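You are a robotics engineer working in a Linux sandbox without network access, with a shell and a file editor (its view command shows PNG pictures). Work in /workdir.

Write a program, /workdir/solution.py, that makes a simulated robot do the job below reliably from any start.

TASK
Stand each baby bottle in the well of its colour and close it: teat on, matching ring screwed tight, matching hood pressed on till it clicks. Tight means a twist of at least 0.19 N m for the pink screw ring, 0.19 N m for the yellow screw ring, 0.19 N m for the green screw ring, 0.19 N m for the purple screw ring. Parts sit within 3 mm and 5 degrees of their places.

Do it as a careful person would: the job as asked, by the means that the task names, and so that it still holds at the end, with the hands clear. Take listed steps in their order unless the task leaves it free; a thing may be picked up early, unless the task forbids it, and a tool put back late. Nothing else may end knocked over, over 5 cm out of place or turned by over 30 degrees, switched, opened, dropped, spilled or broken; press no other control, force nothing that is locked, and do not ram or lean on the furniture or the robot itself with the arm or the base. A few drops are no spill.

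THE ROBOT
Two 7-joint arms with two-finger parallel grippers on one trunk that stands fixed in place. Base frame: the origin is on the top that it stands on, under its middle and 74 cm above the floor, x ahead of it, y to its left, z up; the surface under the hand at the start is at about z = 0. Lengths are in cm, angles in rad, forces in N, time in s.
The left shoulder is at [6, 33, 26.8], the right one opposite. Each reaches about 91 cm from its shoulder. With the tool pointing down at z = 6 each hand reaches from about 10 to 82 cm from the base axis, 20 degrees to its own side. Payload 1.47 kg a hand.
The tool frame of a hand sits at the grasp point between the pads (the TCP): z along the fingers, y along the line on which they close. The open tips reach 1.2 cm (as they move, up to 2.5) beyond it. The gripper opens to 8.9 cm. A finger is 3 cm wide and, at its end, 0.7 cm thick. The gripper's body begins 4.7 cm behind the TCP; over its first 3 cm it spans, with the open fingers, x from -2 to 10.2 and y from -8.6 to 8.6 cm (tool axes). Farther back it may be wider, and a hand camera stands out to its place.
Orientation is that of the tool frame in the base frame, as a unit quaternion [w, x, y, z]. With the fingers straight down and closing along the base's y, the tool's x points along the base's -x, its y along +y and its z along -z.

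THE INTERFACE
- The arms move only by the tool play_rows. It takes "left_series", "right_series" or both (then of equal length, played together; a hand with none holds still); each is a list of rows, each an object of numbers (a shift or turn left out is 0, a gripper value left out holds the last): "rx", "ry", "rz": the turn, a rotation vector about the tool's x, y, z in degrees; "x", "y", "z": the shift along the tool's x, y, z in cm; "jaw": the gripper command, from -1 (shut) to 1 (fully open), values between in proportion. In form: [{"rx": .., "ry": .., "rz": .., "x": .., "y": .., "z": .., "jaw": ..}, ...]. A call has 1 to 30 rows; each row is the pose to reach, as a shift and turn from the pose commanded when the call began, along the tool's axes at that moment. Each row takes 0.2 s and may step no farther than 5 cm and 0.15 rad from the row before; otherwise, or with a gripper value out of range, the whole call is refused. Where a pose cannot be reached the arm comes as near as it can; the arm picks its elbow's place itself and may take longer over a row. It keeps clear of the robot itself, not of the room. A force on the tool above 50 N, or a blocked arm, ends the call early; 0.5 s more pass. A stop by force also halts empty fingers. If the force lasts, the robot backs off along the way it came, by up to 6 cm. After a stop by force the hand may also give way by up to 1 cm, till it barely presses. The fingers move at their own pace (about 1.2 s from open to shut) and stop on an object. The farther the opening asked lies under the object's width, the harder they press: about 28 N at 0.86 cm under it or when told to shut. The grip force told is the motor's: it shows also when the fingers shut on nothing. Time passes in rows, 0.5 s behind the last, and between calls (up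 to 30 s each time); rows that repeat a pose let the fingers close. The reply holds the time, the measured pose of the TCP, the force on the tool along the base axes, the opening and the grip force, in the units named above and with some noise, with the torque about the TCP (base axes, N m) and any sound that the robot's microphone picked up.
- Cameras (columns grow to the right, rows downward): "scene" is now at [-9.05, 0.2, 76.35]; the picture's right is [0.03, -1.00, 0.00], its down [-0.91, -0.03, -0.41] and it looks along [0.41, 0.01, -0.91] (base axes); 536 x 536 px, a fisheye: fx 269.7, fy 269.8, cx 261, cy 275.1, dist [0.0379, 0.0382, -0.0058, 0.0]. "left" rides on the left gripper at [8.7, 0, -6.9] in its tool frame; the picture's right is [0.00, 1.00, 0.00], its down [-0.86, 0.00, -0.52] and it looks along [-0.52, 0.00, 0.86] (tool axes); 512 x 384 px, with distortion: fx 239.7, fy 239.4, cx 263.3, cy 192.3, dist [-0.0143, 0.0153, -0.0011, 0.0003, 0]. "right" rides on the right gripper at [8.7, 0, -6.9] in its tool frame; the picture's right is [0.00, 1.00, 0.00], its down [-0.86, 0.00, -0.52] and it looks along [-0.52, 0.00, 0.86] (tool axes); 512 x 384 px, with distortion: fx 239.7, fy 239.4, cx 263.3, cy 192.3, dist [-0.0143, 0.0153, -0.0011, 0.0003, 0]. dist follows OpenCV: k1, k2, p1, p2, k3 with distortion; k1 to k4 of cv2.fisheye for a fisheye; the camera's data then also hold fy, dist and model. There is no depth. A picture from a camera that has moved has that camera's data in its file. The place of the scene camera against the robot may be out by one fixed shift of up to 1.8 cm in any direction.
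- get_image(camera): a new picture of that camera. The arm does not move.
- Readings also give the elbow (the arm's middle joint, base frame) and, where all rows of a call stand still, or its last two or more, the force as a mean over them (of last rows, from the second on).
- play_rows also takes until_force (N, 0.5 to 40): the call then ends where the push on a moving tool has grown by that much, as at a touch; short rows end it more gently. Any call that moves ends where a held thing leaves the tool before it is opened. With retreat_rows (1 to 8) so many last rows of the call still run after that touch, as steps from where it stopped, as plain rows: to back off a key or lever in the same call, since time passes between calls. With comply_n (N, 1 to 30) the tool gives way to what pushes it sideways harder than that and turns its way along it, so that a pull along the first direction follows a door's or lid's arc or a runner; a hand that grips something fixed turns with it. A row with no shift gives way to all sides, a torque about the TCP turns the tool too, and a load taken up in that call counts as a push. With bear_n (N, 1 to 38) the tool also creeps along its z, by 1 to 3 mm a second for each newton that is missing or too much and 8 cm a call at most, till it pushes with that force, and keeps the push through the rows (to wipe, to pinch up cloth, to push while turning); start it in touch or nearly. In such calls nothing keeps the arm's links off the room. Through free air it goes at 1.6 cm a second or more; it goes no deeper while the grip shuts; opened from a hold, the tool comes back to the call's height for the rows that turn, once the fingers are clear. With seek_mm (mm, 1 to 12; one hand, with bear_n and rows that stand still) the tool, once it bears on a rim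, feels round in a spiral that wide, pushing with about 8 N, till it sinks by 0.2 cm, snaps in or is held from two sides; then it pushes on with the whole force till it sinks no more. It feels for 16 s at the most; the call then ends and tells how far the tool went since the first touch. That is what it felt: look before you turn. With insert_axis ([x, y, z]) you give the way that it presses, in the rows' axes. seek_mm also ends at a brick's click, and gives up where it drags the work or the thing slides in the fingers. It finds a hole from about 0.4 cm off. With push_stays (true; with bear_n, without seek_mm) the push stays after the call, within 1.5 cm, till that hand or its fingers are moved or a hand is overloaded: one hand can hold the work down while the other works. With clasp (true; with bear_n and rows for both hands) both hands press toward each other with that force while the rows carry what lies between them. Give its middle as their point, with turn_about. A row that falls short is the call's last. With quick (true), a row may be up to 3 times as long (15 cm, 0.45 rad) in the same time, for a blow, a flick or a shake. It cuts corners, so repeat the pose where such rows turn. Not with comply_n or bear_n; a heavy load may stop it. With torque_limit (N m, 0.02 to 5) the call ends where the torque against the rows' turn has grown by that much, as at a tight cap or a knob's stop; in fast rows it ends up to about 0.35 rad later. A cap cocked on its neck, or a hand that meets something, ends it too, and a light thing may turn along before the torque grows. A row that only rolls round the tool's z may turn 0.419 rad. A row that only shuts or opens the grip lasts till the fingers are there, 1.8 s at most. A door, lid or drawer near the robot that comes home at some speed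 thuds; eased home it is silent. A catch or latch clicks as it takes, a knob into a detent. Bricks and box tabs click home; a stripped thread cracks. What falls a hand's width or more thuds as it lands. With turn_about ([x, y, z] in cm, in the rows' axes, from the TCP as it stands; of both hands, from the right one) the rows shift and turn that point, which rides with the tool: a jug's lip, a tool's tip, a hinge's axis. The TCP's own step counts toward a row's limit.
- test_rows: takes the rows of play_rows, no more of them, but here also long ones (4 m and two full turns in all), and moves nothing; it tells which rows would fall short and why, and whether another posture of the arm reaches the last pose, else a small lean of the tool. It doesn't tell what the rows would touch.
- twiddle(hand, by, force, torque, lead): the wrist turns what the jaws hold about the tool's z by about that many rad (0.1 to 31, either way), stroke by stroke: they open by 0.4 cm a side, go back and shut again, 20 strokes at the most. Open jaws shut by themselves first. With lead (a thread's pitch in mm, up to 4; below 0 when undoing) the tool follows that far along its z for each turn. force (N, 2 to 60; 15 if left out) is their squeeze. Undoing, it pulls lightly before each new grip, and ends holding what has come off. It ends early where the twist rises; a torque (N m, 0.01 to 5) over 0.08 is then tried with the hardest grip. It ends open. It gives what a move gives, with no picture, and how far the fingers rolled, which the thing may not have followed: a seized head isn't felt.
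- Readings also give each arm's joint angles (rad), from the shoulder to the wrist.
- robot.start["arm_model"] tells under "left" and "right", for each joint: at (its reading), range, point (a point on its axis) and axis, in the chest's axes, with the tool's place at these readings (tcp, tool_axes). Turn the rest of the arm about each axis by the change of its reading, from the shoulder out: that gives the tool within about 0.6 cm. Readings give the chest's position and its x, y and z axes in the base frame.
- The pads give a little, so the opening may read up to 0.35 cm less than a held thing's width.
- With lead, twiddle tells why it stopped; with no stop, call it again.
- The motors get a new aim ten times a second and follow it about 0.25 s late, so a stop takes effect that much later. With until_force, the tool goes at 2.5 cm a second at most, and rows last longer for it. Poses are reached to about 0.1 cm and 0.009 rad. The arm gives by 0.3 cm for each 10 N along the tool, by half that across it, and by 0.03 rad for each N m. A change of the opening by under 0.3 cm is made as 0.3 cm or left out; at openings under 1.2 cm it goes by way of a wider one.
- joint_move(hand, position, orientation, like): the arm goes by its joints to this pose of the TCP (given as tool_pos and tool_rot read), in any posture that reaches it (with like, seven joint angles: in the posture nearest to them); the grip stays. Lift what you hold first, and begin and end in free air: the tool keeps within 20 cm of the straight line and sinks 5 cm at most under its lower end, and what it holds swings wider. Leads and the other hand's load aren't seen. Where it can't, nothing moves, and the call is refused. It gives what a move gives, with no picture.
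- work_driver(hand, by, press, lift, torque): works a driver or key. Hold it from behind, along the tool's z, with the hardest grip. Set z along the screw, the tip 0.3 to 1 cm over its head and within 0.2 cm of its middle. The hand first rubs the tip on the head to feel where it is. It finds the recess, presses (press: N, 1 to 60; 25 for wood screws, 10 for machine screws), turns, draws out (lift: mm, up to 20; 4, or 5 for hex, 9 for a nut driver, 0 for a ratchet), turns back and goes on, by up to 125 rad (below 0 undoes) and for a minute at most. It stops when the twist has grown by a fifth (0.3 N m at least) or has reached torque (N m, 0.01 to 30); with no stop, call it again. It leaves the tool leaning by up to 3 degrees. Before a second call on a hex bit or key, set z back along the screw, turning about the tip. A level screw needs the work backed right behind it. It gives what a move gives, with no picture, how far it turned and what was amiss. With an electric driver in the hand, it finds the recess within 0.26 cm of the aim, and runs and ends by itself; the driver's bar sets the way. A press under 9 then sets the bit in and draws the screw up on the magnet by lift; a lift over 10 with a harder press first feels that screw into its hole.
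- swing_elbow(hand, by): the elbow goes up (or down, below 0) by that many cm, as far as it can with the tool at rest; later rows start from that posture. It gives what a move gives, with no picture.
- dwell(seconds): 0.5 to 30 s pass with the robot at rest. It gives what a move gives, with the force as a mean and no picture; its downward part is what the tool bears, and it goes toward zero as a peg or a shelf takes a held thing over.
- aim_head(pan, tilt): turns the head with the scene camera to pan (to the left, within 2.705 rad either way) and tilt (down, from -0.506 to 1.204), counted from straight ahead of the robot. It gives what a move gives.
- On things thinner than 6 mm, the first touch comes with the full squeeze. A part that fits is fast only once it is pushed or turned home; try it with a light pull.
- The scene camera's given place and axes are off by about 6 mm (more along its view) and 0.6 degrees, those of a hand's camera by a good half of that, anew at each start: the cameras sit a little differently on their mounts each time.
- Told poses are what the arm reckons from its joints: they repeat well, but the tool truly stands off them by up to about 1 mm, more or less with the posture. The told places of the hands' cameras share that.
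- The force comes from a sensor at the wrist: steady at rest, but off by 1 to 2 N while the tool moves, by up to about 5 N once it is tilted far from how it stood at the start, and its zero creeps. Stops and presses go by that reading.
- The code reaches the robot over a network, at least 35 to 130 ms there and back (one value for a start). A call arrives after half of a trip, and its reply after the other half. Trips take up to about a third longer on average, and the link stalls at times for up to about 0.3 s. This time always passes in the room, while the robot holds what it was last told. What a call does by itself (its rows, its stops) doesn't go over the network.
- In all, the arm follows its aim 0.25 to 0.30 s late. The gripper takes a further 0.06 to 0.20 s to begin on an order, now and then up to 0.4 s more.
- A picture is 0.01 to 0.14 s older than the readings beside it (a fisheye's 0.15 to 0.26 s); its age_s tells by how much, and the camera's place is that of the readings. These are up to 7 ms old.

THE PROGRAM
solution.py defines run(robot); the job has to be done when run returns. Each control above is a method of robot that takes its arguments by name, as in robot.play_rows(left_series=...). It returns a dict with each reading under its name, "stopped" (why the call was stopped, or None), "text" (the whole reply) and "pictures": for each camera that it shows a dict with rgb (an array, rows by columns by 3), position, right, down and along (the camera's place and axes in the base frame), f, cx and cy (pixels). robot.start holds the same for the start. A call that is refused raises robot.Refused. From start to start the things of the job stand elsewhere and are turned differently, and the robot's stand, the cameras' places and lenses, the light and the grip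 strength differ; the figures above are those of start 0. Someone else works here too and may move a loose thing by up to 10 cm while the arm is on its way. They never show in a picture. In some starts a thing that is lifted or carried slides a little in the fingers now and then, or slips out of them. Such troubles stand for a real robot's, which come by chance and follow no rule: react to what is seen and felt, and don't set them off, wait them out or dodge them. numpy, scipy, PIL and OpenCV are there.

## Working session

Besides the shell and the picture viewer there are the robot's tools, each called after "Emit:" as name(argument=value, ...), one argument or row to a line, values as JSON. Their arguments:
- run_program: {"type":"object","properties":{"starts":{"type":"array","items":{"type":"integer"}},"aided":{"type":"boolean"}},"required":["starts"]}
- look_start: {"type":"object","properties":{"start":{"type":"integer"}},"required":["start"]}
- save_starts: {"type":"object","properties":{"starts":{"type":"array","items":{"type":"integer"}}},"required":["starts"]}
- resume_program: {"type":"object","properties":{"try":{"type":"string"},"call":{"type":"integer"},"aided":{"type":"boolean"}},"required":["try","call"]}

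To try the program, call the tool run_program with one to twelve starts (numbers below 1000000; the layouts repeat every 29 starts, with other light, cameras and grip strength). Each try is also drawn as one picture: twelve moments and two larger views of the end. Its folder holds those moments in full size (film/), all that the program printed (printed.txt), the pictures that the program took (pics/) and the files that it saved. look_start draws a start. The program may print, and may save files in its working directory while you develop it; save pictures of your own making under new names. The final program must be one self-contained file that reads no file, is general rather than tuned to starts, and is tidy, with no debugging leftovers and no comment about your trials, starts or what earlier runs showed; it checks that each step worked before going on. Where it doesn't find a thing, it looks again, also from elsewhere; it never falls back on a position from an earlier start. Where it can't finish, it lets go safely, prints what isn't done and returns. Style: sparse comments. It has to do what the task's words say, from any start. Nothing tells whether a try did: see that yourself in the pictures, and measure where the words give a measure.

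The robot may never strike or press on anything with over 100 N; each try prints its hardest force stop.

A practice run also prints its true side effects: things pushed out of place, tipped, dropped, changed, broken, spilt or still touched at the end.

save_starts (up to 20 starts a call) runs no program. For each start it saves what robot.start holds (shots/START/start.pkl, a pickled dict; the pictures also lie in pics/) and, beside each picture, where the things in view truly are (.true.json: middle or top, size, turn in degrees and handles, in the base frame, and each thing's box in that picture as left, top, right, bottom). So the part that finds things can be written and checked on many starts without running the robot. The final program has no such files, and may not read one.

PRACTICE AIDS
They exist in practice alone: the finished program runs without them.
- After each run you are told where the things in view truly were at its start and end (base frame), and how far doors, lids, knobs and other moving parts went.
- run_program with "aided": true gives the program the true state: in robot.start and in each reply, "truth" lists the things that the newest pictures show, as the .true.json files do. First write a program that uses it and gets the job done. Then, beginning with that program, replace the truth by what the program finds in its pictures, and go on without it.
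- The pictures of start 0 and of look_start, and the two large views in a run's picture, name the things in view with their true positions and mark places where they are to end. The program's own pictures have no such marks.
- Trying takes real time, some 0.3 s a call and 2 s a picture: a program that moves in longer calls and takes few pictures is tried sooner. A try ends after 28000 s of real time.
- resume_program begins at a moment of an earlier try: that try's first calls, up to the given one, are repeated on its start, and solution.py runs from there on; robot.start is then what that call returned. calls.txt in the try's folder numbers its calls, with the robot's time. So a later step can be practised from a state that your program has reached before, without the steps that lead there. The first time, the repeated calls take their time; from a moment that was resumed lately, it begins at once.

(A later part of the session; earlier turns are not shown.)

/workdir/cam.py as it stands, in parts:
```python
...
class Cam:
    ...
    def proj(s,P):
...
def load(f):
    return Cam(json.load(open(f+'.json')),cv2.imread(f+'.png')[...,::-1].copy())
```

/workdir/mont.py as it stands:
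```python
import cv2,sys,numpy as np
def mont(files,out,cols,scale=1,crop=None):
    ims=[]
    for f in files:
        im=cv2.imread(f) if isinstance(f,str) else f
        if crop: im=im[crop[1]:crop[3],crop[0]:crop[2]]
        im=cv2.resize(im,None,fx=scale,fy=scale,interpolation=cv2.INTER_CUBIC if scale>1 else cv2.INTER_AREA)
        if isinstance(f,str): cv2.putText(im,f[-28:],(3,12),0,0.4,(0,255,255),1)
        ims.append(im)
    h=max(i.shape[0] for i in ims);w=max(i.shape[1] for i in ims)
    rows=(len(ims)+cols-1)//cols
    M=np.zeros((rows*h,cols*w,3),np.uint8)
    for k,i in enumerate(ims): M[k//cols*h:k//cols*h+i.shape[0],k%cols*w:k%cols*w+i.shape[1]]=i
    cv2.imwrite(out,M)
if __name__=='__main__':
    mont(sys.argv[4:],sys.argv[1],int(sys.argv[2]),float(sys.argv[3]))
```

Emit:
run_program(
  starts=[0],
  aided=true,
)

```text
start 0: the program ran to its end; ended at 139 s after 92 calls; force stops 0; side effects: none; picture: runs/016_start0/film.png
truly, at the start (base frame, cm): pink baby bottle middle [52.7, -27.6, 5.8], turned 43.0 degrees; bottle teat middle [21.4, 38.7, 2.2], turned -135.0 degrees; yellow baby bottle middle [32.6, 26.2, 5.8], turned -28.0 degrees; bottle teat middle [18.7, -21.4, 2.2], turned -134.0 degrees; green baby bottle middle [9.5, -11.4, 5.8], turned 1.0 degrees; bottle teat middle [33.0, -10.7, 2.2], turned -52.0 degrees; purple baby bottle middle [41.8, 19.4, 5.8], turned 0.0 degrees; bottle teat middle [8.3, 18.9, 2.2], turned 135.0 degrees; pink screw ring middle [35.6, -20.5, 0.9], turned 109.0 degrees; pink bottle hood middle [32.7, 14.9, 2.3], turned -77.0 degrees; yellow screw ring middle [30.2, -42.7, 0.9], turned 113.0 degrees; yellow bottle hood middle [42.4, 6.7, 2.3], turned -77.0 degrees; green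 screw ring middle [34.3, 2.3, 0.9], turned -90.0 degrees; green bottle hood middle [42.3, -48.3, 2.3], turned 76.0 degrees; purple screw ring middle [17.9, 28.8, 0.9], turned 16.0 degrees; purple bottle hood middle [43.0, -3.4, 2.3], turned -75.0 degrees
truly, at the end (base frame, cm): pink baby bottle middle [52.7, -27.6, 5.8], turned 43.0 degrees; bottle teat middle [21.4, 38.7, 2.2], turned -135.0 degrees; yellow baby bottle middle [32.6, 26.1, 5.8], turned -27.0 degrees; bottle teat middle [18.7, -21.4, 2.2], turned -134.0 degrees; green baby bottle middle [9.5, -11.4, 5.8], turned 1.0 degrees; bottle teat middle [33.0, -10.8, 2.2], turned -48.0 degrees; purple baby bottle middle [41.8, 19.4, 5.8], turned 0.0 degrees; bottle teat middle [8.3, 18.9, 2.2], turned 135.0 degrees; pink screw ring middle [35.6, -20.5, 0.9], turned 109.0 degrees; pink bottle hood middle [32.7, 14.9, 2.3], turned -77.0 degrees; yellow screw ring middle [30.2, -42.7, 0.9], turned 113.0 degrees; yellow bottle hood middle [42.3, 6.6, 2.3], turned -75.0 degrees; green screw ring middle [34.3, 2.2, 0.9], turned -90.0 degrees; green bottle hood middle [42.3, -48.3, 2.3], turned 76.0 degrees; purple screw ring middle [17.9, 28.8, 0.9], turned 16.0 degrees; purple bottle hood middle [43.0, -3.4, 2.3], turned -75.0 degrees
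   like [-0.62 -0.64 -0.    2.4  -0.    1.38 -0.62] [-0.599, -0.644, -0.014, 2.403, -0.007, 1.379, -0.606]
   like [ 1.14 -0.98  0.    2.56 -0.    1.02  0.  ] [1.131, -0.984, 0.002, 2.566, 0.002, 1.018, -0.002]
   like [ 0.09 -0.98  0.    2.56 -0.    1.02  0.  ] [0.087, -0.979, -0.002, 2.559, 0.002, 1.025, 0.0]
   like [-0.96 -0.98  0.    2.56 -0.    1.02  0.  ] [-0.962, -0.981, -0.002, 2.564, 0.003, 1.018, -0.003]
   like [ 1.13 -0.98  0.    2.56 -0.    1.02  0.  ] [1.133, -0.981, 0.003, 2.56, 0.0, 1.023, 0.005]
   like [ 0.09 -0.98 -0.    2.56  0.    1.02 -0.  ] [0.089, -0.983, -0.003, 2.564, 0.0, 1.019, -0.003]
   like [-0.96 -0.98 -0.    2.56  0.    1.02 -0.  ] [-0.962, -0.983, -0.002, 2.564, 0.003, 1.016, -0.005]
   like [ 0.25 -0.7   0.    2.66  0.    1.18  0.25] [0.237, -0.7, 0.012, 2.663, 0.007, 1.176, 0.246]
grip t 34.1 p [32.6, 26.22, 10.04] yaw 0.1 F [0.0, 0.0, 0.8] T [0.01, 0.01, 0.0] w 5.25 25.5 q7 0.241 []
held t 39.8 p [40.03, 3.01, 31.04] yaw 90.2 F [0.3, 0.2, -0.5] T [-0.03, 0.04, -0.01] w 5.25 25.5 q7 2.238 []
       [('bottle', [40.0, 2.9, 26.8], 62.0, 0)]
   like [ 0.83 -0.16 -0.    2.24  0.    1.06  0.83] [0.784, -0.164, 0.038, 2.244, 0.007, 1.061, 0.82]
grip t 61.1 p [34.31, 2.32, 2.97] yaw 0.0 F [0.2, -0.2, 0.3] T [0.02, 0.01, 0.0] w 5.56 27.2 q7 0.846 []
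held t 68.5 p [40.02, 3.03, 27.49] yaw 89.7 F [0.2, -0.2, -0.2] T [0.04, 0.03, 0.0] w 5.56 27.6 q7 2.278 []
       [('ring', [40.0, 2.9, 25.5], 0.0, 0)]
   like [ 0.63 -0.06  0.    2.13  0.    1.07  0.63] [0.644, -0.054, -0.019, 2.128, 0.002, 1.07, 0.625]
grip t 87.7 p [42.41, 6.68, 5.02] yaw 0.0 F [0.4, 0.6, 0.4] T [-0.06, 0.07, 0.0] w 5.28 2.7 q7 0.627 []
held t 95.1 p [40.04, 3.05, 28.03] yaw 89.8 F [0.6, -0.1, 0.1] T [0.01, 0.09, -0.01] w 5.28 2.8 q7 2.278 []
       [('hood', [40.0, 2.9, 25.3], 15.0, 0)]
   like [1.02 0.15 0.   1.88 0.   1.11 1.02] [0.993, 0.15, 0.023, 1.883, -0.003, 1.107, 1.018]
grip t 117.2 p [32.96, -10.65, 4.31] yaw -0.1 F [0.5, 0.1, 0.3] T [-0.01, 0.06, -0.01] w 2.44 9.8 q7 1.033 []
held t 124.6 p [40.0, 2.99, 28.0] yaw 89.8 F [0.3, -0.2, 0.0] T [0.03, 0.03, -0.01] w 2.44 10.2 q7 2.297 []
       [('teat', [40.0, 2.9, 25.9], 39.0, 0)]
```

```bash
cd /workdir; D=$(ls -d runs/* | tail -1); ls $D/pics/*.png | xargs -n1 basename | tr '\n' ' '; grep -v like $D/printed.txt | cut -c1-150;  python3 mont.py v/a.png 4 0.95 $(ls $D/pics/*.png | tail -n +4 | head -7)
```

```text
000_left.png 000_right.png 000_scene.png 006_right.png 009_right.png 013_right.png 016_left.png 020_left.png 024_left.png 025_scene.png 030_left.png 036_right.png 037_left.png 039_right.png 052_left.png 058_right.png 059_left.png 061_right.png 073_left.png 079_right.png 080_left.png 082_right.png 095_left.png 101_right.png 102_left.png 104_right.png grip t 34.1 p [32.6, 26.22, 10.04] yaw 0.1 F [0.0, 0.0, 0.8] T [0.01, 0.01, 0.0] w 5.25 25.5 q7 0.241 []
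held t 39.8 p [40.03, 3.01, 31.04] yaw 90.2 F [0.3, 0.2, -0.5] T [-0.03, 0.04, -0.01] w 5.25 25.5 q7 2.238 []
       [('bottle', [40.0, 2.9, 26.8], 62.0, 0)]
grip t 61.1 p [34.31, 2.32, 2.97] yaw 0.0 F [0.2, -0.2, 0.3] T [0.02, 0.01, 0.0] w 5.56 27.2 q7 0.846 []
held t 68.5 p [40.02, 3.03, 27.49] yaw 89.7 F [0.2, -0.2, -0.2] T [0.04, 0.03, 0.0] w 5.56 27.6 q7 2.278 []
       [('ring', [40.0, 2.9, 25.5], 0.0, 0)]
grip t 87.7 p [42.41, 6.68, 5.02] yaw 0.0 F [0.4, 0.6, 0.4] T [-0.06, 0.07, 0.0] w 5.28 2.7 q7 0.627 []
held t 95.1 p [40.04, 3.05, 28.03] yaw 89.8 F [0.6, -0.1, 0.1] T [0.01, 0.09, -0.01] w 5.28 2.8 q7 2.278 []
       [('hood', [40.0, 2.9, 25.3], 15.0, 0)]
grip t 117.2 p [32.96, -10.65, 4.31] yaw -0.1 F [0.5, 0.1, 0.3] T [-0.01, 0.06, -0.01] w 2.44 9.8 q7 1.033 []
held t 124.6 p [40.0, 2.99, 28.0] yaw 89.8 F [0.3, -0.2, 0.0] T [0.03, 0.03, -0.01] w 2.44 10.2 q7 2.297 []
       [('teat', [40.0, 2.9, 25.9], 39.0, 0)]
```

View /workdir/v/a.png

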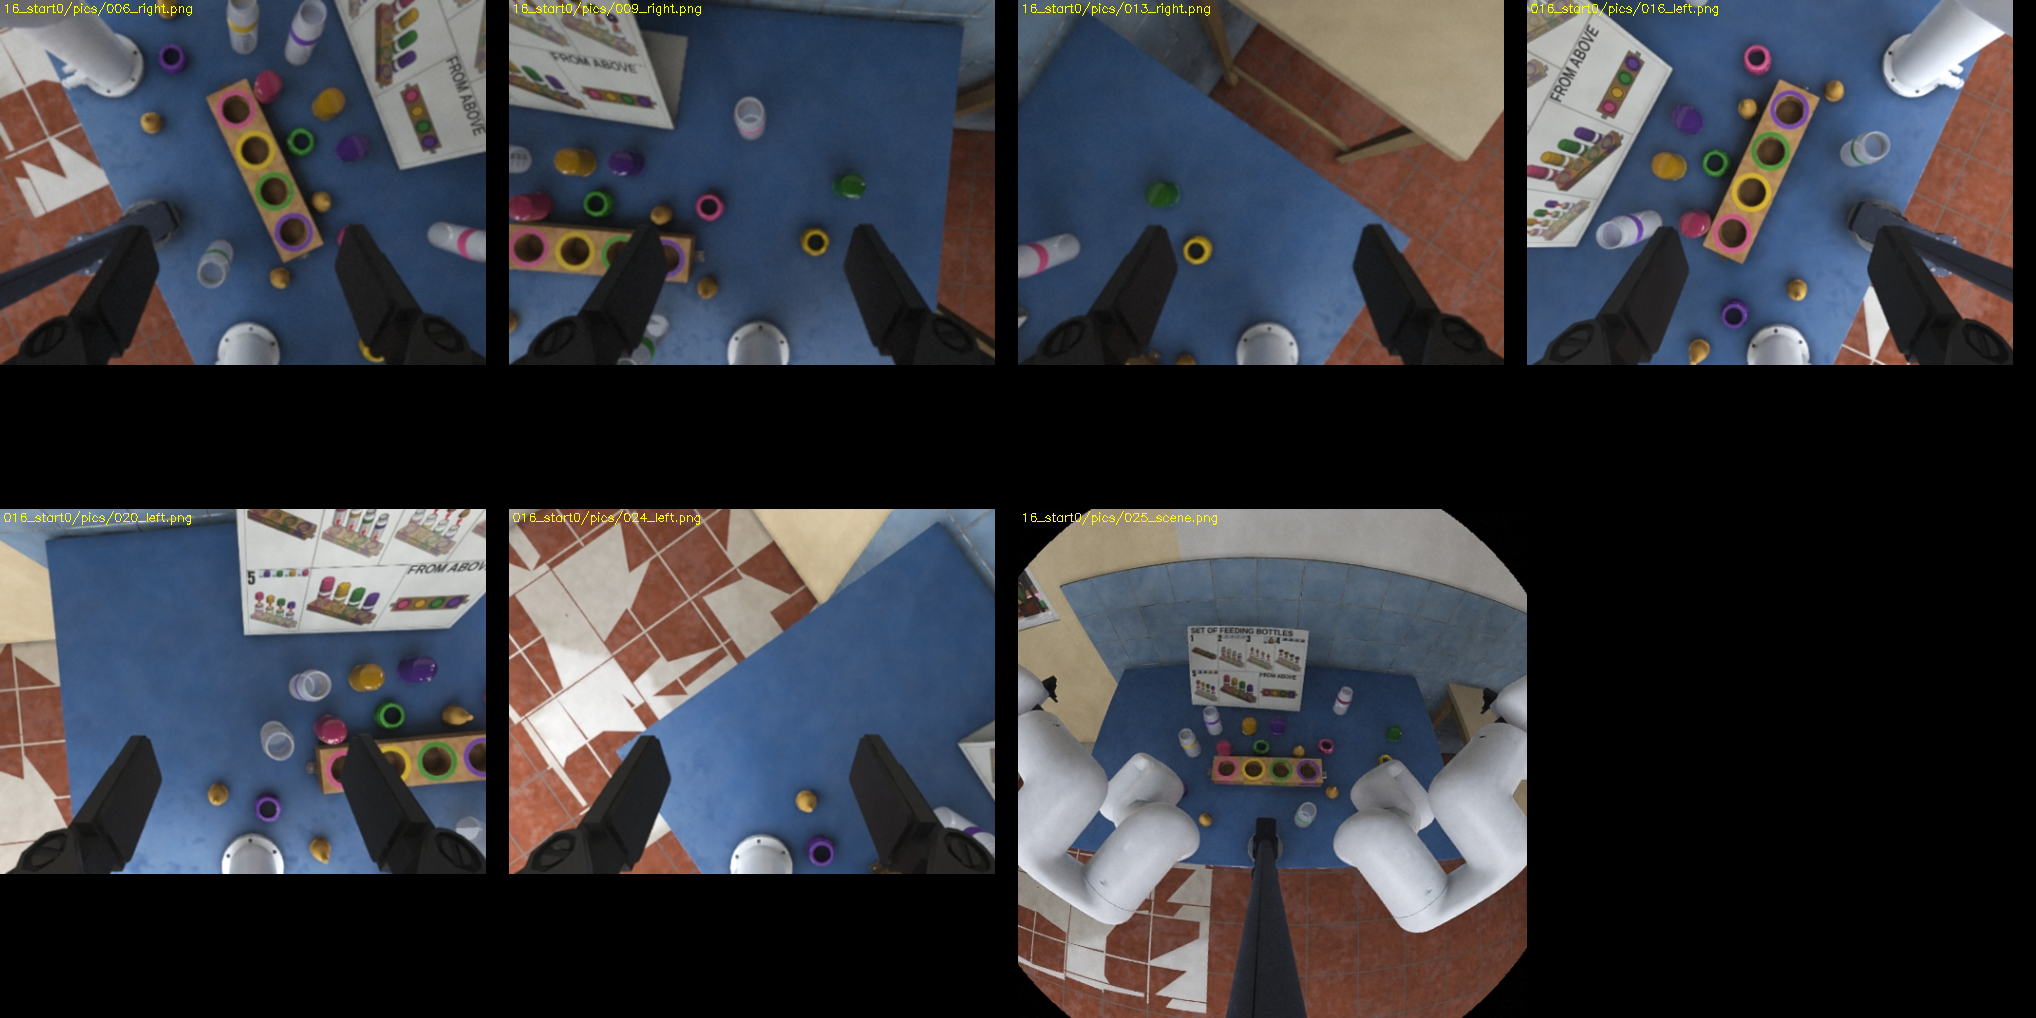

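```bash
cd /workdir; cat > t3.py <<'E'
from cam import *
from mont import mont
ims=[]
for f,z0,h in (('036',21.0,13),('058',24.55,3.5),('079',23.05,6),('101',23.75,6),('104',28.75,6)):
    c=load(f'runs/016_start0/pics/{f}_right'); S=55
    X,Z=np.meshgrid(np.arange(-3.6,3.6,1/S),np.arange(h-1,-1,-1/S))
    uv=c.proj(np.stack([40+X,2.9+0*X,z0+Z],-1)).astype(np.float32)
    im=cv2.remap(c.rgb[...,::-1],uv[...,0],uv[...,1],cv2.INTER_CUBIC); im=(255*(im/255.)**.65).astype(np.uint8)
    for x in range(-3,4): u=int((x+3.6)*S); cv2.line(im,(u,0),(u,38*S),(0,160,0) if x else (0,0,255),1); cv2.putText(im,str(x),(u,12),0,.4,(0,255,255))
    for z in range(0,int(h)): v=int((h-1-z)*S); cv2.line(im,(0,v),(30*S,v),(0,160,0) if z else (0,0,255),1); cv2.putText(im,str(z),(0,v),0,.4,(0,255,255))
    ims.append(im)
print(c.p)
a=np.vstack([ims[1],ims[2]]); b=np.vstack([ims[3],ims[4]])
mont([ims[0],a,b],'v/a.png',3)
E
python3 t3.py
```

```text
[ 39.98 -14.45  26.15]
```

View /workdir/v/a.png

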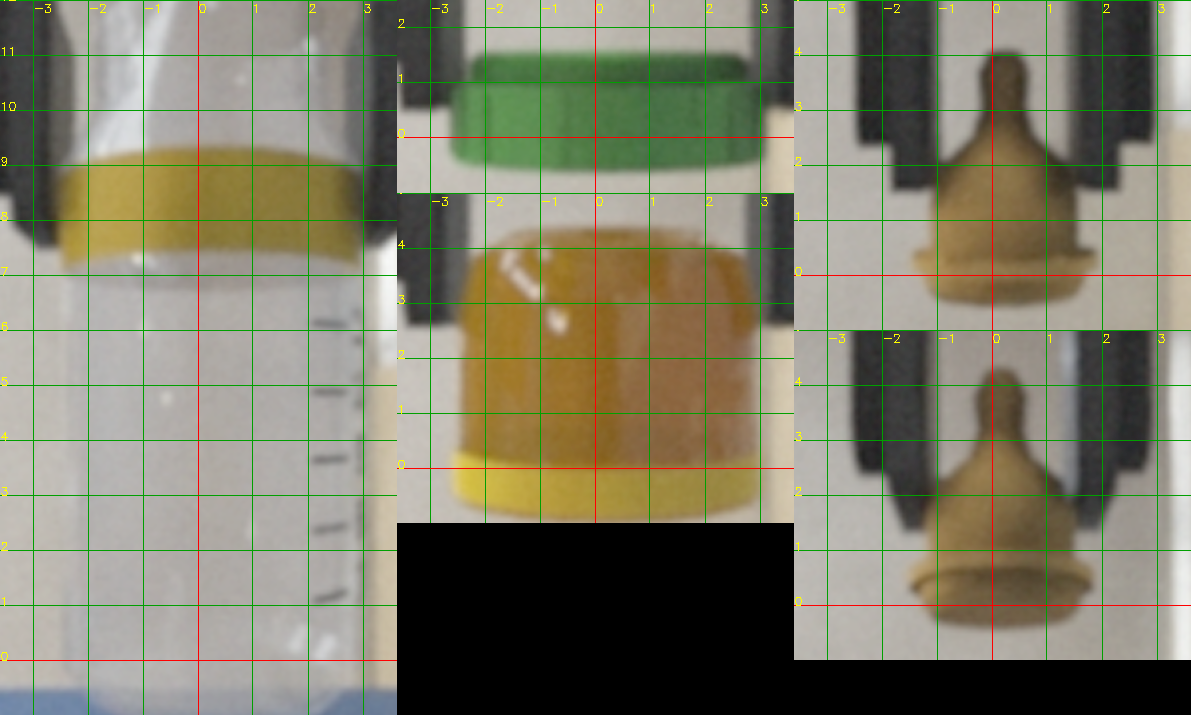

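```bash
cd /workdir; cat > t4.py <<'E'
from cam import *
import collections
S=collections.defaultdict(list)
for s in range(29):
  for cn in ('left','right'):
    c=load(f'shots/{s}/pics/000_{cn}'); im=cv2.GaussianBlur(c.rgb,(0,0),1).astype(np.float32)/255; hsv=cv2.cvtColor(im,cv2.COLOR_RGB2HSV)
    m=(hsv[...,0]>190)&(hsv[...,0]<240)&(hsv[...,1]>.35); tb=np.median(im[m],0); S['table'].append([*np.median(hsv[m],0),*tb])
    for t in json.load(open(f'shots/{s}/pics/000_{cn}.true.json'))['things']:
        k=t['name'].split()[-1]; p=np.array(t['centre'],float); col=t['name'].split()[0]
        d=c.p-p; d[2]=0; d/=np.linalg.norm(d)
        pts={'ring':[('',p+2.15*d+[0,0,.9])],'hood':[('',p)],'teat':[('',p-[0,0,.6])],'bottle':[('band',p+2.7*d+[0,0,2.5]),('body',p+2.7*d-[0,0,2])]}.get(k,[])
        for n,P in pts:
            u,v=c.proj(P)
            if not(5<u<507 and 5<v<225): continue
            if k=='bottle' and np.hypot(*(c.p-p)[:2])<12: continue
            S[(k+n,col if n!='body' else '')].append([*hsv[int(v),int(u)],*im[int(v),int(u)]])
np.set_printoptions(precision=2,suppress=True,linewidth=200)
for k in sorted(S,key=str):
    a=np.array(S[k]); print(k,len(a),'H',np.percentile(a[:,0],[0,10,50,90,100]).round(),'S',np.percentile(a[:,1],[0,10,50,90,100]),'V',np.percentile(a[:,2],[0,10,50,90,100]))
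from mont import mont
mont([f'shots/{s}/pics/000_{c}.png' for s in range(3,27,2) for c in ('left','right')],'v/a.png',6,.6)
E
python3 t4.py
```

```text
('bottleband', 'green') 9 H [108. 109. 116. 177. 187.] S [0.08 0.13 0.36 0.61 0.64] V [0.23 0.4  0.48 0.59 0.66]
('bottleband', 'pink') 32 H [ 20. 309. 337. 343. 359.] S [0.05 0.14 0.48 0.61 0.62] V [0.4  0.46 0.62 0.77 0.79]
('bottleband', 'purple') 19 H [232. 251. 268. 277. 290.] S [0.05 0.12 0.41 0.59 0.6 ] V [0.31 0.41 0.54 0.69 0.76]
('bottleband', 'yellow') 8 H [43. 43. 46. 48. 51.] S [0.32 0.43 0.55 0.81 0.81] V [0.57 0.58 0.67 0.71 0.76]
('bottlebody', '') 78 H [  0.  15. 223. 300. 351.] S [0.01 0.03 0.07 0.14 0.23] V [0.3  0.4  0.51 0.7  0.82]
('hood', 'green') 20 H [104. 105. 110. 118. 120.] S [0.51 0.59 0.64 0.66 0.68] V [0.23 0.23 0.29 0.37 0.47]
('hood', 'pink') 25 H [334. 339. 343. 347. 350.] S [0.59 0.63 0.67 0.7  0.7 ] V [0.39 0.41 0.48 0.56 0.71]
('hood', 'purple') 37 H [257. 261. 268. 274. 286.] S [0.53 0.55 0.59 0.65 0.68] V [0.21 0.26 0.33 0.4  0.62]
('hood', 'yellow') 20 H [38. 38. 40. 45. 48.] S [0.81 0.83 0.87 0.89 0.9 ] V [0.42 0.43 0.53 0.61 0.73]
('ring', 'green') 32 H [102. 105. 110. 114. 117.] S [0.44 0.54 0.59 0.64 0.66] V [0.11 0.29 0.42 0.55 0.65]
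('ring', 'pink') 31 H [319. 330. 336. 341. 343.] S [0.47 0.52 0.54 0.61 0.63] V [0.14 0.28 0.56 0.74 0.84]
('ring', 'purple') 8 H [248. 262. 270. 275. 276.] S [0.42 0.48 0.54 0.57 0.57] V [0.2  0.21 0.54 0.63 0.69]
('ring', 'yellow') 14 H [36. 46. 47. 49. 50.] S [0.21 0.49 0.76 0.79 0.83] V [0.1  0.39 0.58 0.72 0.89]
('teat', 'bottle') 98 H [12. 34. 37. 41. 44.] S [0.07 0.57 0.64 0.68 0.71] V [0.35 0.45 0.61 0.77 0.87]
table 58 H [213. 214. 216. 216. 218.] S [0.37 0.42 0.48 0.52 0.56] V [0.27 0.32 0.39 0.47 0.55]
```

View /workdir/v/a.png

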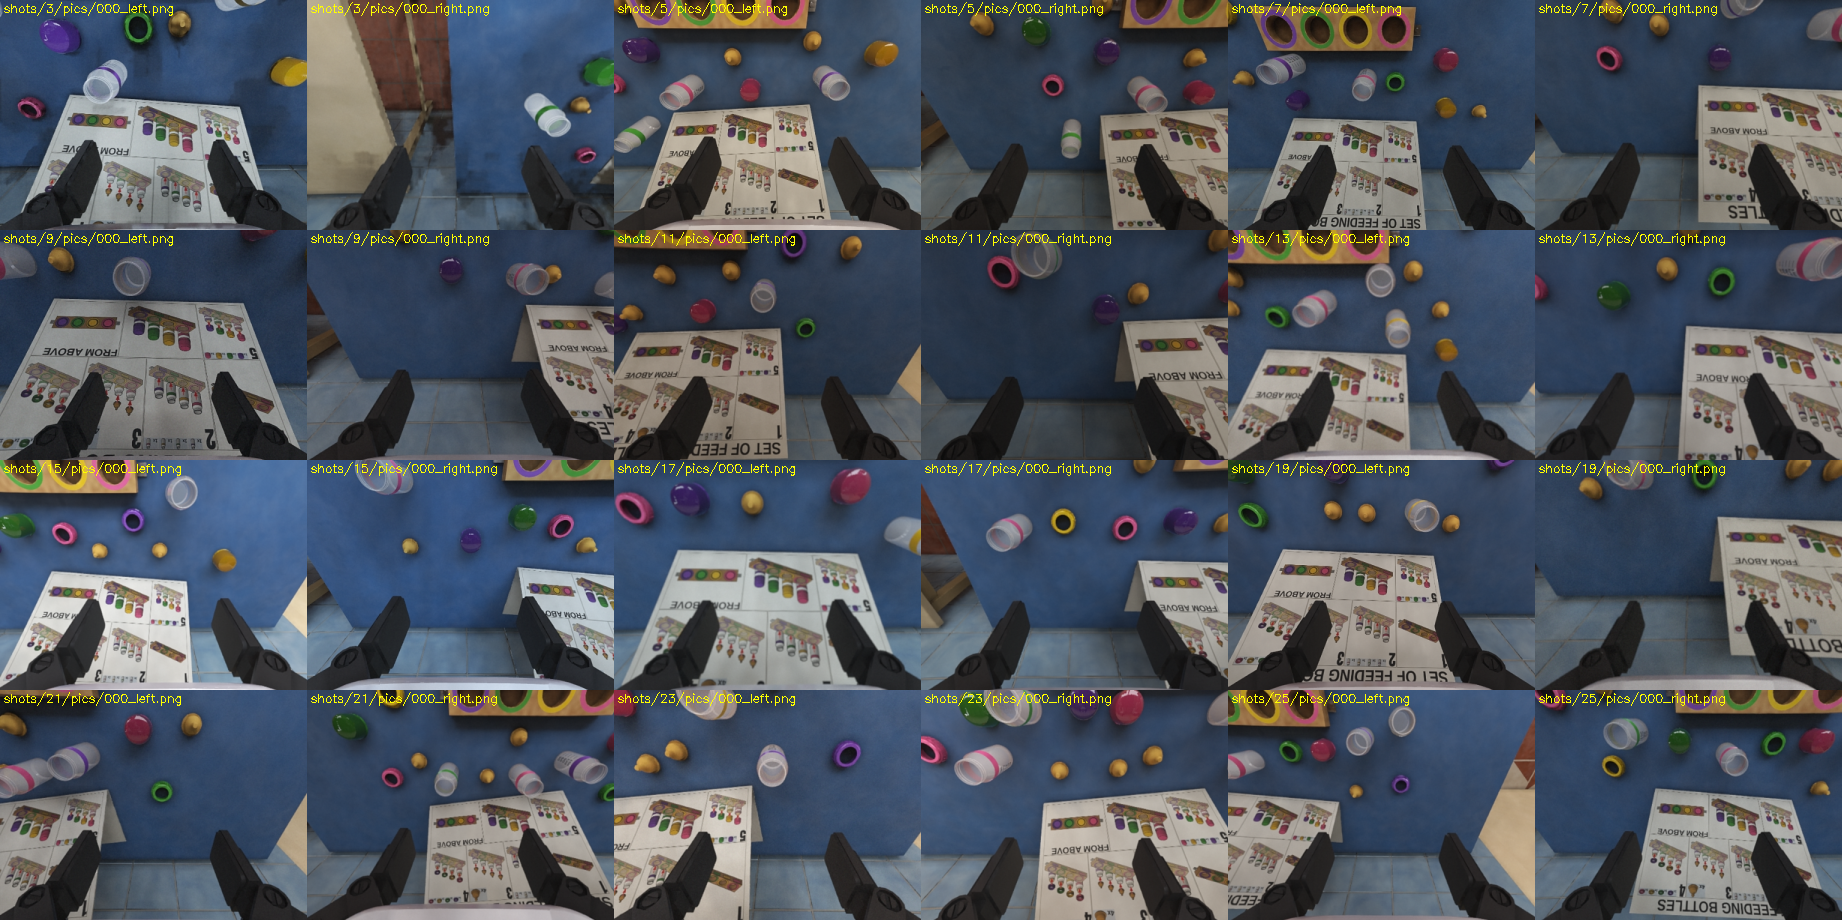

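```bash
cd /workdir; ls; cat lib0.py; cat cam.py; cat mk.sh; cat mont.py; cat summ.py
```

```text
cam.py
e1.py
e2.py
e3.py
e4.py
e5.py
lib0.py
mk.sh
mont.py
pics
runs
shots
solution.py
start0
summ.py
t1.py
t2.py
t3.py
t4.py
v
import numpy as np, cv2, pickle, json
from scipy.spatial.transform import Rotation as Rot

def quat_R(q): return Rot.from_quat([q[1],q[2],q[3],q[0]]).as_matrix()
def R_quat(R):
    q=Rot.from_matrix(R).as_quat(); return [float(q[3]),float(q[0]),float(q[1]),float(q[2])]
def down(yaw,pitch=0):
    # yaw: direction of the tool's x (camera side), degrees; pitch>0 turns the fingers away from the camera side
    a=np.radians(yaw); x=np.array([np.cos(a),np.sin(a),0]); z=np.array([0,0,-1.]); R=np.c_[x,np.cross(z,x),z]
    return R@Rot.from_rotvec([0,-np.radians(pitch),0]).as_matrix()
class B:
    def __init__(s,robot):
        s.r=robot; s.last=dict(robot.start); s.cmd={}; s.n=0
        for h in('left','right'): s.sync(h)
    def sync(s,h): s.cmd[h]=(np.array(s.last[h+'_tool_pos']),quat_R(s.last[h+'_tool_rot']))
    def pose(s,h): return np.array(s.last[h+'_tool_pos']),quat_R(s.last[h+'_tool_rot'])
    def call(s,name,**k):
        r=getattr(s.r,name)(**k); s.last.update(r); s.rep=r; return r
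    def move(s,h,p=None,R=None,jaw=None,step=4.0,hold=0,**k):
        p0,R0=s.cmd[h]; p=p0 if p is None else np.array(p,float); R=R0 if R is None else R
        rv=Rot.from_matrix(R0.T@R).as_rotvec(); d=R0.T@(p-p0)
        n=max(1,int(np.ceil(max(np.linalg.norm(d)/step,np.linalg.norm(rv)/0.14))))
        rows=[]
        for i in list(range(1,n+1))+[n]*hold:
            a=d*i/n; b=np.degrees(rv)*i/n
            row=dict(x=a[0],y=a[1],z=a[2],rx=b[0],ry=b[1],rz=b[2]); row={u:float(v) for u,v in row.items()}
            if jaw is not None: row['jaw']=float(jaw)
            rows.append(row)
        r=s.call('play_rows',**{h+'_series':rows},**k)
        if r['stopped'] or k: s.sync(h)
        else: s.cmd[h]=(p,R)
        return r
    def jm(s,h,p,R,**k):
        r=s.call('joint_move',hand=h,position=[float(v) for v in p],orientation=R_quat(R),**k); s.cmd[h]=(np.array(p,float),R); return r
    def img(s,c):
        r=s.call('get_image',camera=c); return r['pictures'][c]
    def show(s,h,tag=''):
        l=s.last; print(tag,'t',l['time_s'],'p',l[h+'_tool_pos'],'q',l[h+'_tool_rot'],'F',l[h+'_ft_force'],'T',l[h+'_torque'],'w',l[h+'_grip_width'],l[h+'_grip_force'],'J',l[h+'_joint angles'],'stop',l['stopped'])
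    def extra(s):
        print('   >>',[x for x in s.rep['text'].split('\n') if not x.startswith(('left_','right_','chest','head','time_s'))])
    def truth(s,name):
        return [(t['centre'],t['yaw'],t['tilt']) for t in s.rep.get('truth',[]) if name in t['name']]
def J(w): return w/8.9*2-1
class Arm:
    def __init__(s,m,chest):
        s.at=np.array(m['at']); s.lim=np.array(m['range']); s.pt=np.array(m['point'])+chest; a=np.array(m['axis']); s.ax=a/np.linalg.norm(a,axis=1)[:,None]
        s.tcp=np.array(m['tcp'])+chest; u,_,v=np.linalg.svd(np.array(m['tool_axes']).T); s.R=u@v
    def fk(s,q):
        Rs=Rot.from_rotvec(s.ax*(np.asarray(q)-s.at)[:,None]).as_matrix(); R=np.eye(3); t=np.zeros(3); P=[];A=[]
        for i in range(7):
            P.append(R@s.pt[i]+t); A.append(R@s.ax[i]); t=t+R@(s.pt[i]-Rs[i]@s.pt[i]); R=R@Rs[i]
        return R@s.tcp+t,R@s.R,np.array(P),np.array(A)
    def ik(s,p,R,q0=None,it=100):
        if q0 is None:
            h=np.arctan2(p[1]-s.pt[0][1],p[0]-s.pt[0][0]); sg=s.ax[0][2]; y=np.arctan2(R[1,0],R[0,0])
            q0=np.array([sg*h,0,0,1.2,0,1.2,0]); 
            if sg<0 or True:
                best=None
                for q7 in np.linspace(-3,3,13):
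                    for q4 in (1.,2.):
                        q0[6]=q7; q0[3]=q4; e=Rot.from_matrix(s.fk(q0)[1].T@R).magnitude()
                        if best is None or e<best[0]: best=(e,q0.copy())
                q0=best[1]
        q=np.array(q0,float)
        for _ in range(it):
            x,Rx,P,A=s.fk(q); e=np.r_[(p-x)/30,Rot.from_matrix(R@Rx.T).as_rotvec()]
            Jm=np.r_[np.cross(A,x-P).T/30,A.T]; Jp=Jm.T@np.linalg.inv(Jm@Jm.T+1e-4*np.eye(6))
            n=np.zeros(7); n[2]=-0.3*q[2]
            d=Jp@e+(np.eye(7)-Jp@Jm)@n; d*=min(1,0.3/(np.abs(d).max()+1e-9)); q=np.clip(q+d,s.lim[:,0]+.03,s.lim[:,1]-.03)
        return q,np.linalg.norm(e)
def go(b,h,p,R):
    a=Arm(b.r.start['arm_model'][h],np.array(b.r.start['chest position'])); q,e=a.ik(np.array(p,float),R)
    assert e<0.01,(q,e)
    b.jm(h,p,R,like=[float(v) for v in q]); print('   like',q.round(2),b.last[h+'_joint angles'])
def sh(b,h,tag):
    l=b.last; print(tag,'t',l['time_s'],'p',l[h+'_tool_pos'],'F',l[h+'_ft_force'],'T',l[h+'_torque'],'w',l[h+'_grip_width'],l[h+'_grip_force'],'J',l[h+'_joint angles']); b.extra()
def tw(b,W,rad=3):
    print('      ',[(t['name'].split()[-1],t['centre'],t['yaw'],t['tilt']) for t in b.rep.get('truth',[]) if np.hypot(t['centre'][0]-W[0],t['centre'][1]-W[1])<rad])
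def sh(b,h,tag):
    l=b.last; R=quat_R(l[h+'_tool_rot']); print(tag,'t',l['time_s'],'p',l[h+'_tool_pos'],'yaw %.1f'%np.degrees(np.arctan2(R[1,0],R[0,0])),'F',l[h+'_ft_force'],'T',l[h+'_torque'],'w',l[h+'_grip_width'],l[h+'_grip_force'],'q7',l[h+'_joint angles'][6],[x[:230] for x in b.rep['text'].split('\n') if not x.startswith(('left','right','chest','head','time_s','taken'))])
def roll(b,h,deg,step=12,hold=0,jaw=None,**k):
    n=int(np.ceil(abs(deg)/step)); rows=[dict(rz=deg*i/n) for i in list(range(1,n+1))+[n]*hold]
    if jaw is not None:
        for r in rows: r['jaw']=jaw
    b.call('play_rows',**{h+'_series':rows},**k); b.sync(h)
import numpy as np, cv2, json
class Cam:
    def __init__(s,d,rgb=None):
        s.p=np.array(d['position'],float); R=np.array([d['right'],d['down'],d['along']],float)
        u,_,v=np.linalg.svd(R); s.R=u@v
        s.f=np.array([d['f'],d.get('fy',d['f'])]); s.c=np.array([d['cx'],d['cy']]); s.k=np.array(d['dist'],float); s.fish=d['model']=='fisheye'
        s.rgb=d.get('rgb',rgb)
    def proj(s,P):
        q=(np.asarray(P,float)-s.p)@s.R.T
        if s.fish:
            r=np.hypot(q[...,0],q[...,1])+1e-9; t=np.arctan2(r,q[...,2]); t2=t*t; k=s.k
            m=q[...,:2]*(t*(1+t2*(k[0]+t2*(k[1]+t2*(k[2]+t2*k[3]))))/r)[...,None]
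        else:
            z=np.maximum(q[...,2],1e-3); x=q[...,0]/z; y=q[...,1]/z; r2=x*x+y*y; k=s.k; g=1+r2*(k[0]+r2*(k[1]+r2*k[4]))
            m=np.stack([x*g+2*k[2]*x*y+k[3]*(r2+2*x*x),y*g+k[2]*(r2+2*y*y)+2*k[3]*x*y],-1)
        return m*s.f+s.c
    def rays(s,uv):
        uv=np.asarray(uv,float).reshape(-1,1,2); K=np.array([[s.f[0],0,s.c[0]],[0,s.f[1],s.c[1]],[0,0,1]])
        m=(cv2.fisheye.undistortPoints(uv,K,s.k) if s.fish else cv2.undistortPoints(uv,K,s.k)).reshape(-1,2)
        d=np.c_[m,np.ones(len(m))]@s.R; return d/np.linalg.norm(d,axis=1)[:,None]
    def plane(s,uv,z):
        d=s.rays(uv); return s.p+d*((z-s.p[2])/d[:,2])[:,None]
def load(f):
    return Cam(json.load(open(f+'.json')),cv2.imread(f+'.png')[...,::-1].copy())
#!/bin/bash
cat lib0.py $1 > solution.py
import cv2,sys,numpy as np
def mont(files,out,cols,scale=1,crop=None):
    ims=[]
    for f in files:
        im=cv2.imread(f) if isinstance(f,str) else f
        if crop: im=im[crop[1]:crop[3],crop[0]:crop[2]]
        im=cv2.resize(im,None,fx=scale,fy=scale,interpolation=cv2.INTER_CUBIC if scale>1 else cv2.INTER_AREA)
        if isinstance(f,str): cv2.putText(im,f[-28:],(3,12),0,0.4,(0,255,255),1)
        ims.append(im)
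    h=max(i.shape[0] for i in ims);w=max(i.shape[1] for i in ims)
    rows=(len(ims)+cols-1)//cols
    M=np.zeros((rows*h,cols*w,3),np.uint8)
    for k,i in enumerate(ims): M[k//cols*h:k//cols*h+i.shape[0],k%cols*w:k%cols*w+i.shape[1]]=i
    cv2.imwrite(out,M)
if __name__=='__main__':
    mont(sys.argv[4:],sys.argv[1],int(sys.argv[2]),float(sys.argv[3]))
import json,glob,pickle,collections
import numpy as np
sizes=collections.defaultdict(set)
for s in range(29):
    T={}
    for c in ['scene','left','right']:
        for t in json.load(open(f'shots/{s}/pics/000_{c}.true.json'))['things']:
            T[(t['name'],tuple(t['centre']))]=t
    d=pickle.load(open(f'shots/{s}/start.pkl','rb'))
    print('==',s,len(T),d['left_tool_pos'],d['right_tool_pos'],d['head pan, tilt'],d['pictures']['scene']['position'])
    print('   '+'; '.join(f"{k[0].replace('baby ','').replace('bottle h','h').replace('screw ','').replace('bottle t','t')} {t['centre'][0]:.0f},{t['centre'][1]:.0f}" for k,t in sorted(T.items()) ))
    for k,t in T.items(): sizes[k[0].split()[-1]].add((tuple(t['size']),t['tilt'],tuple(t['foot_top_z'])))
for k,v in sizes.items(): print(k,v)
```

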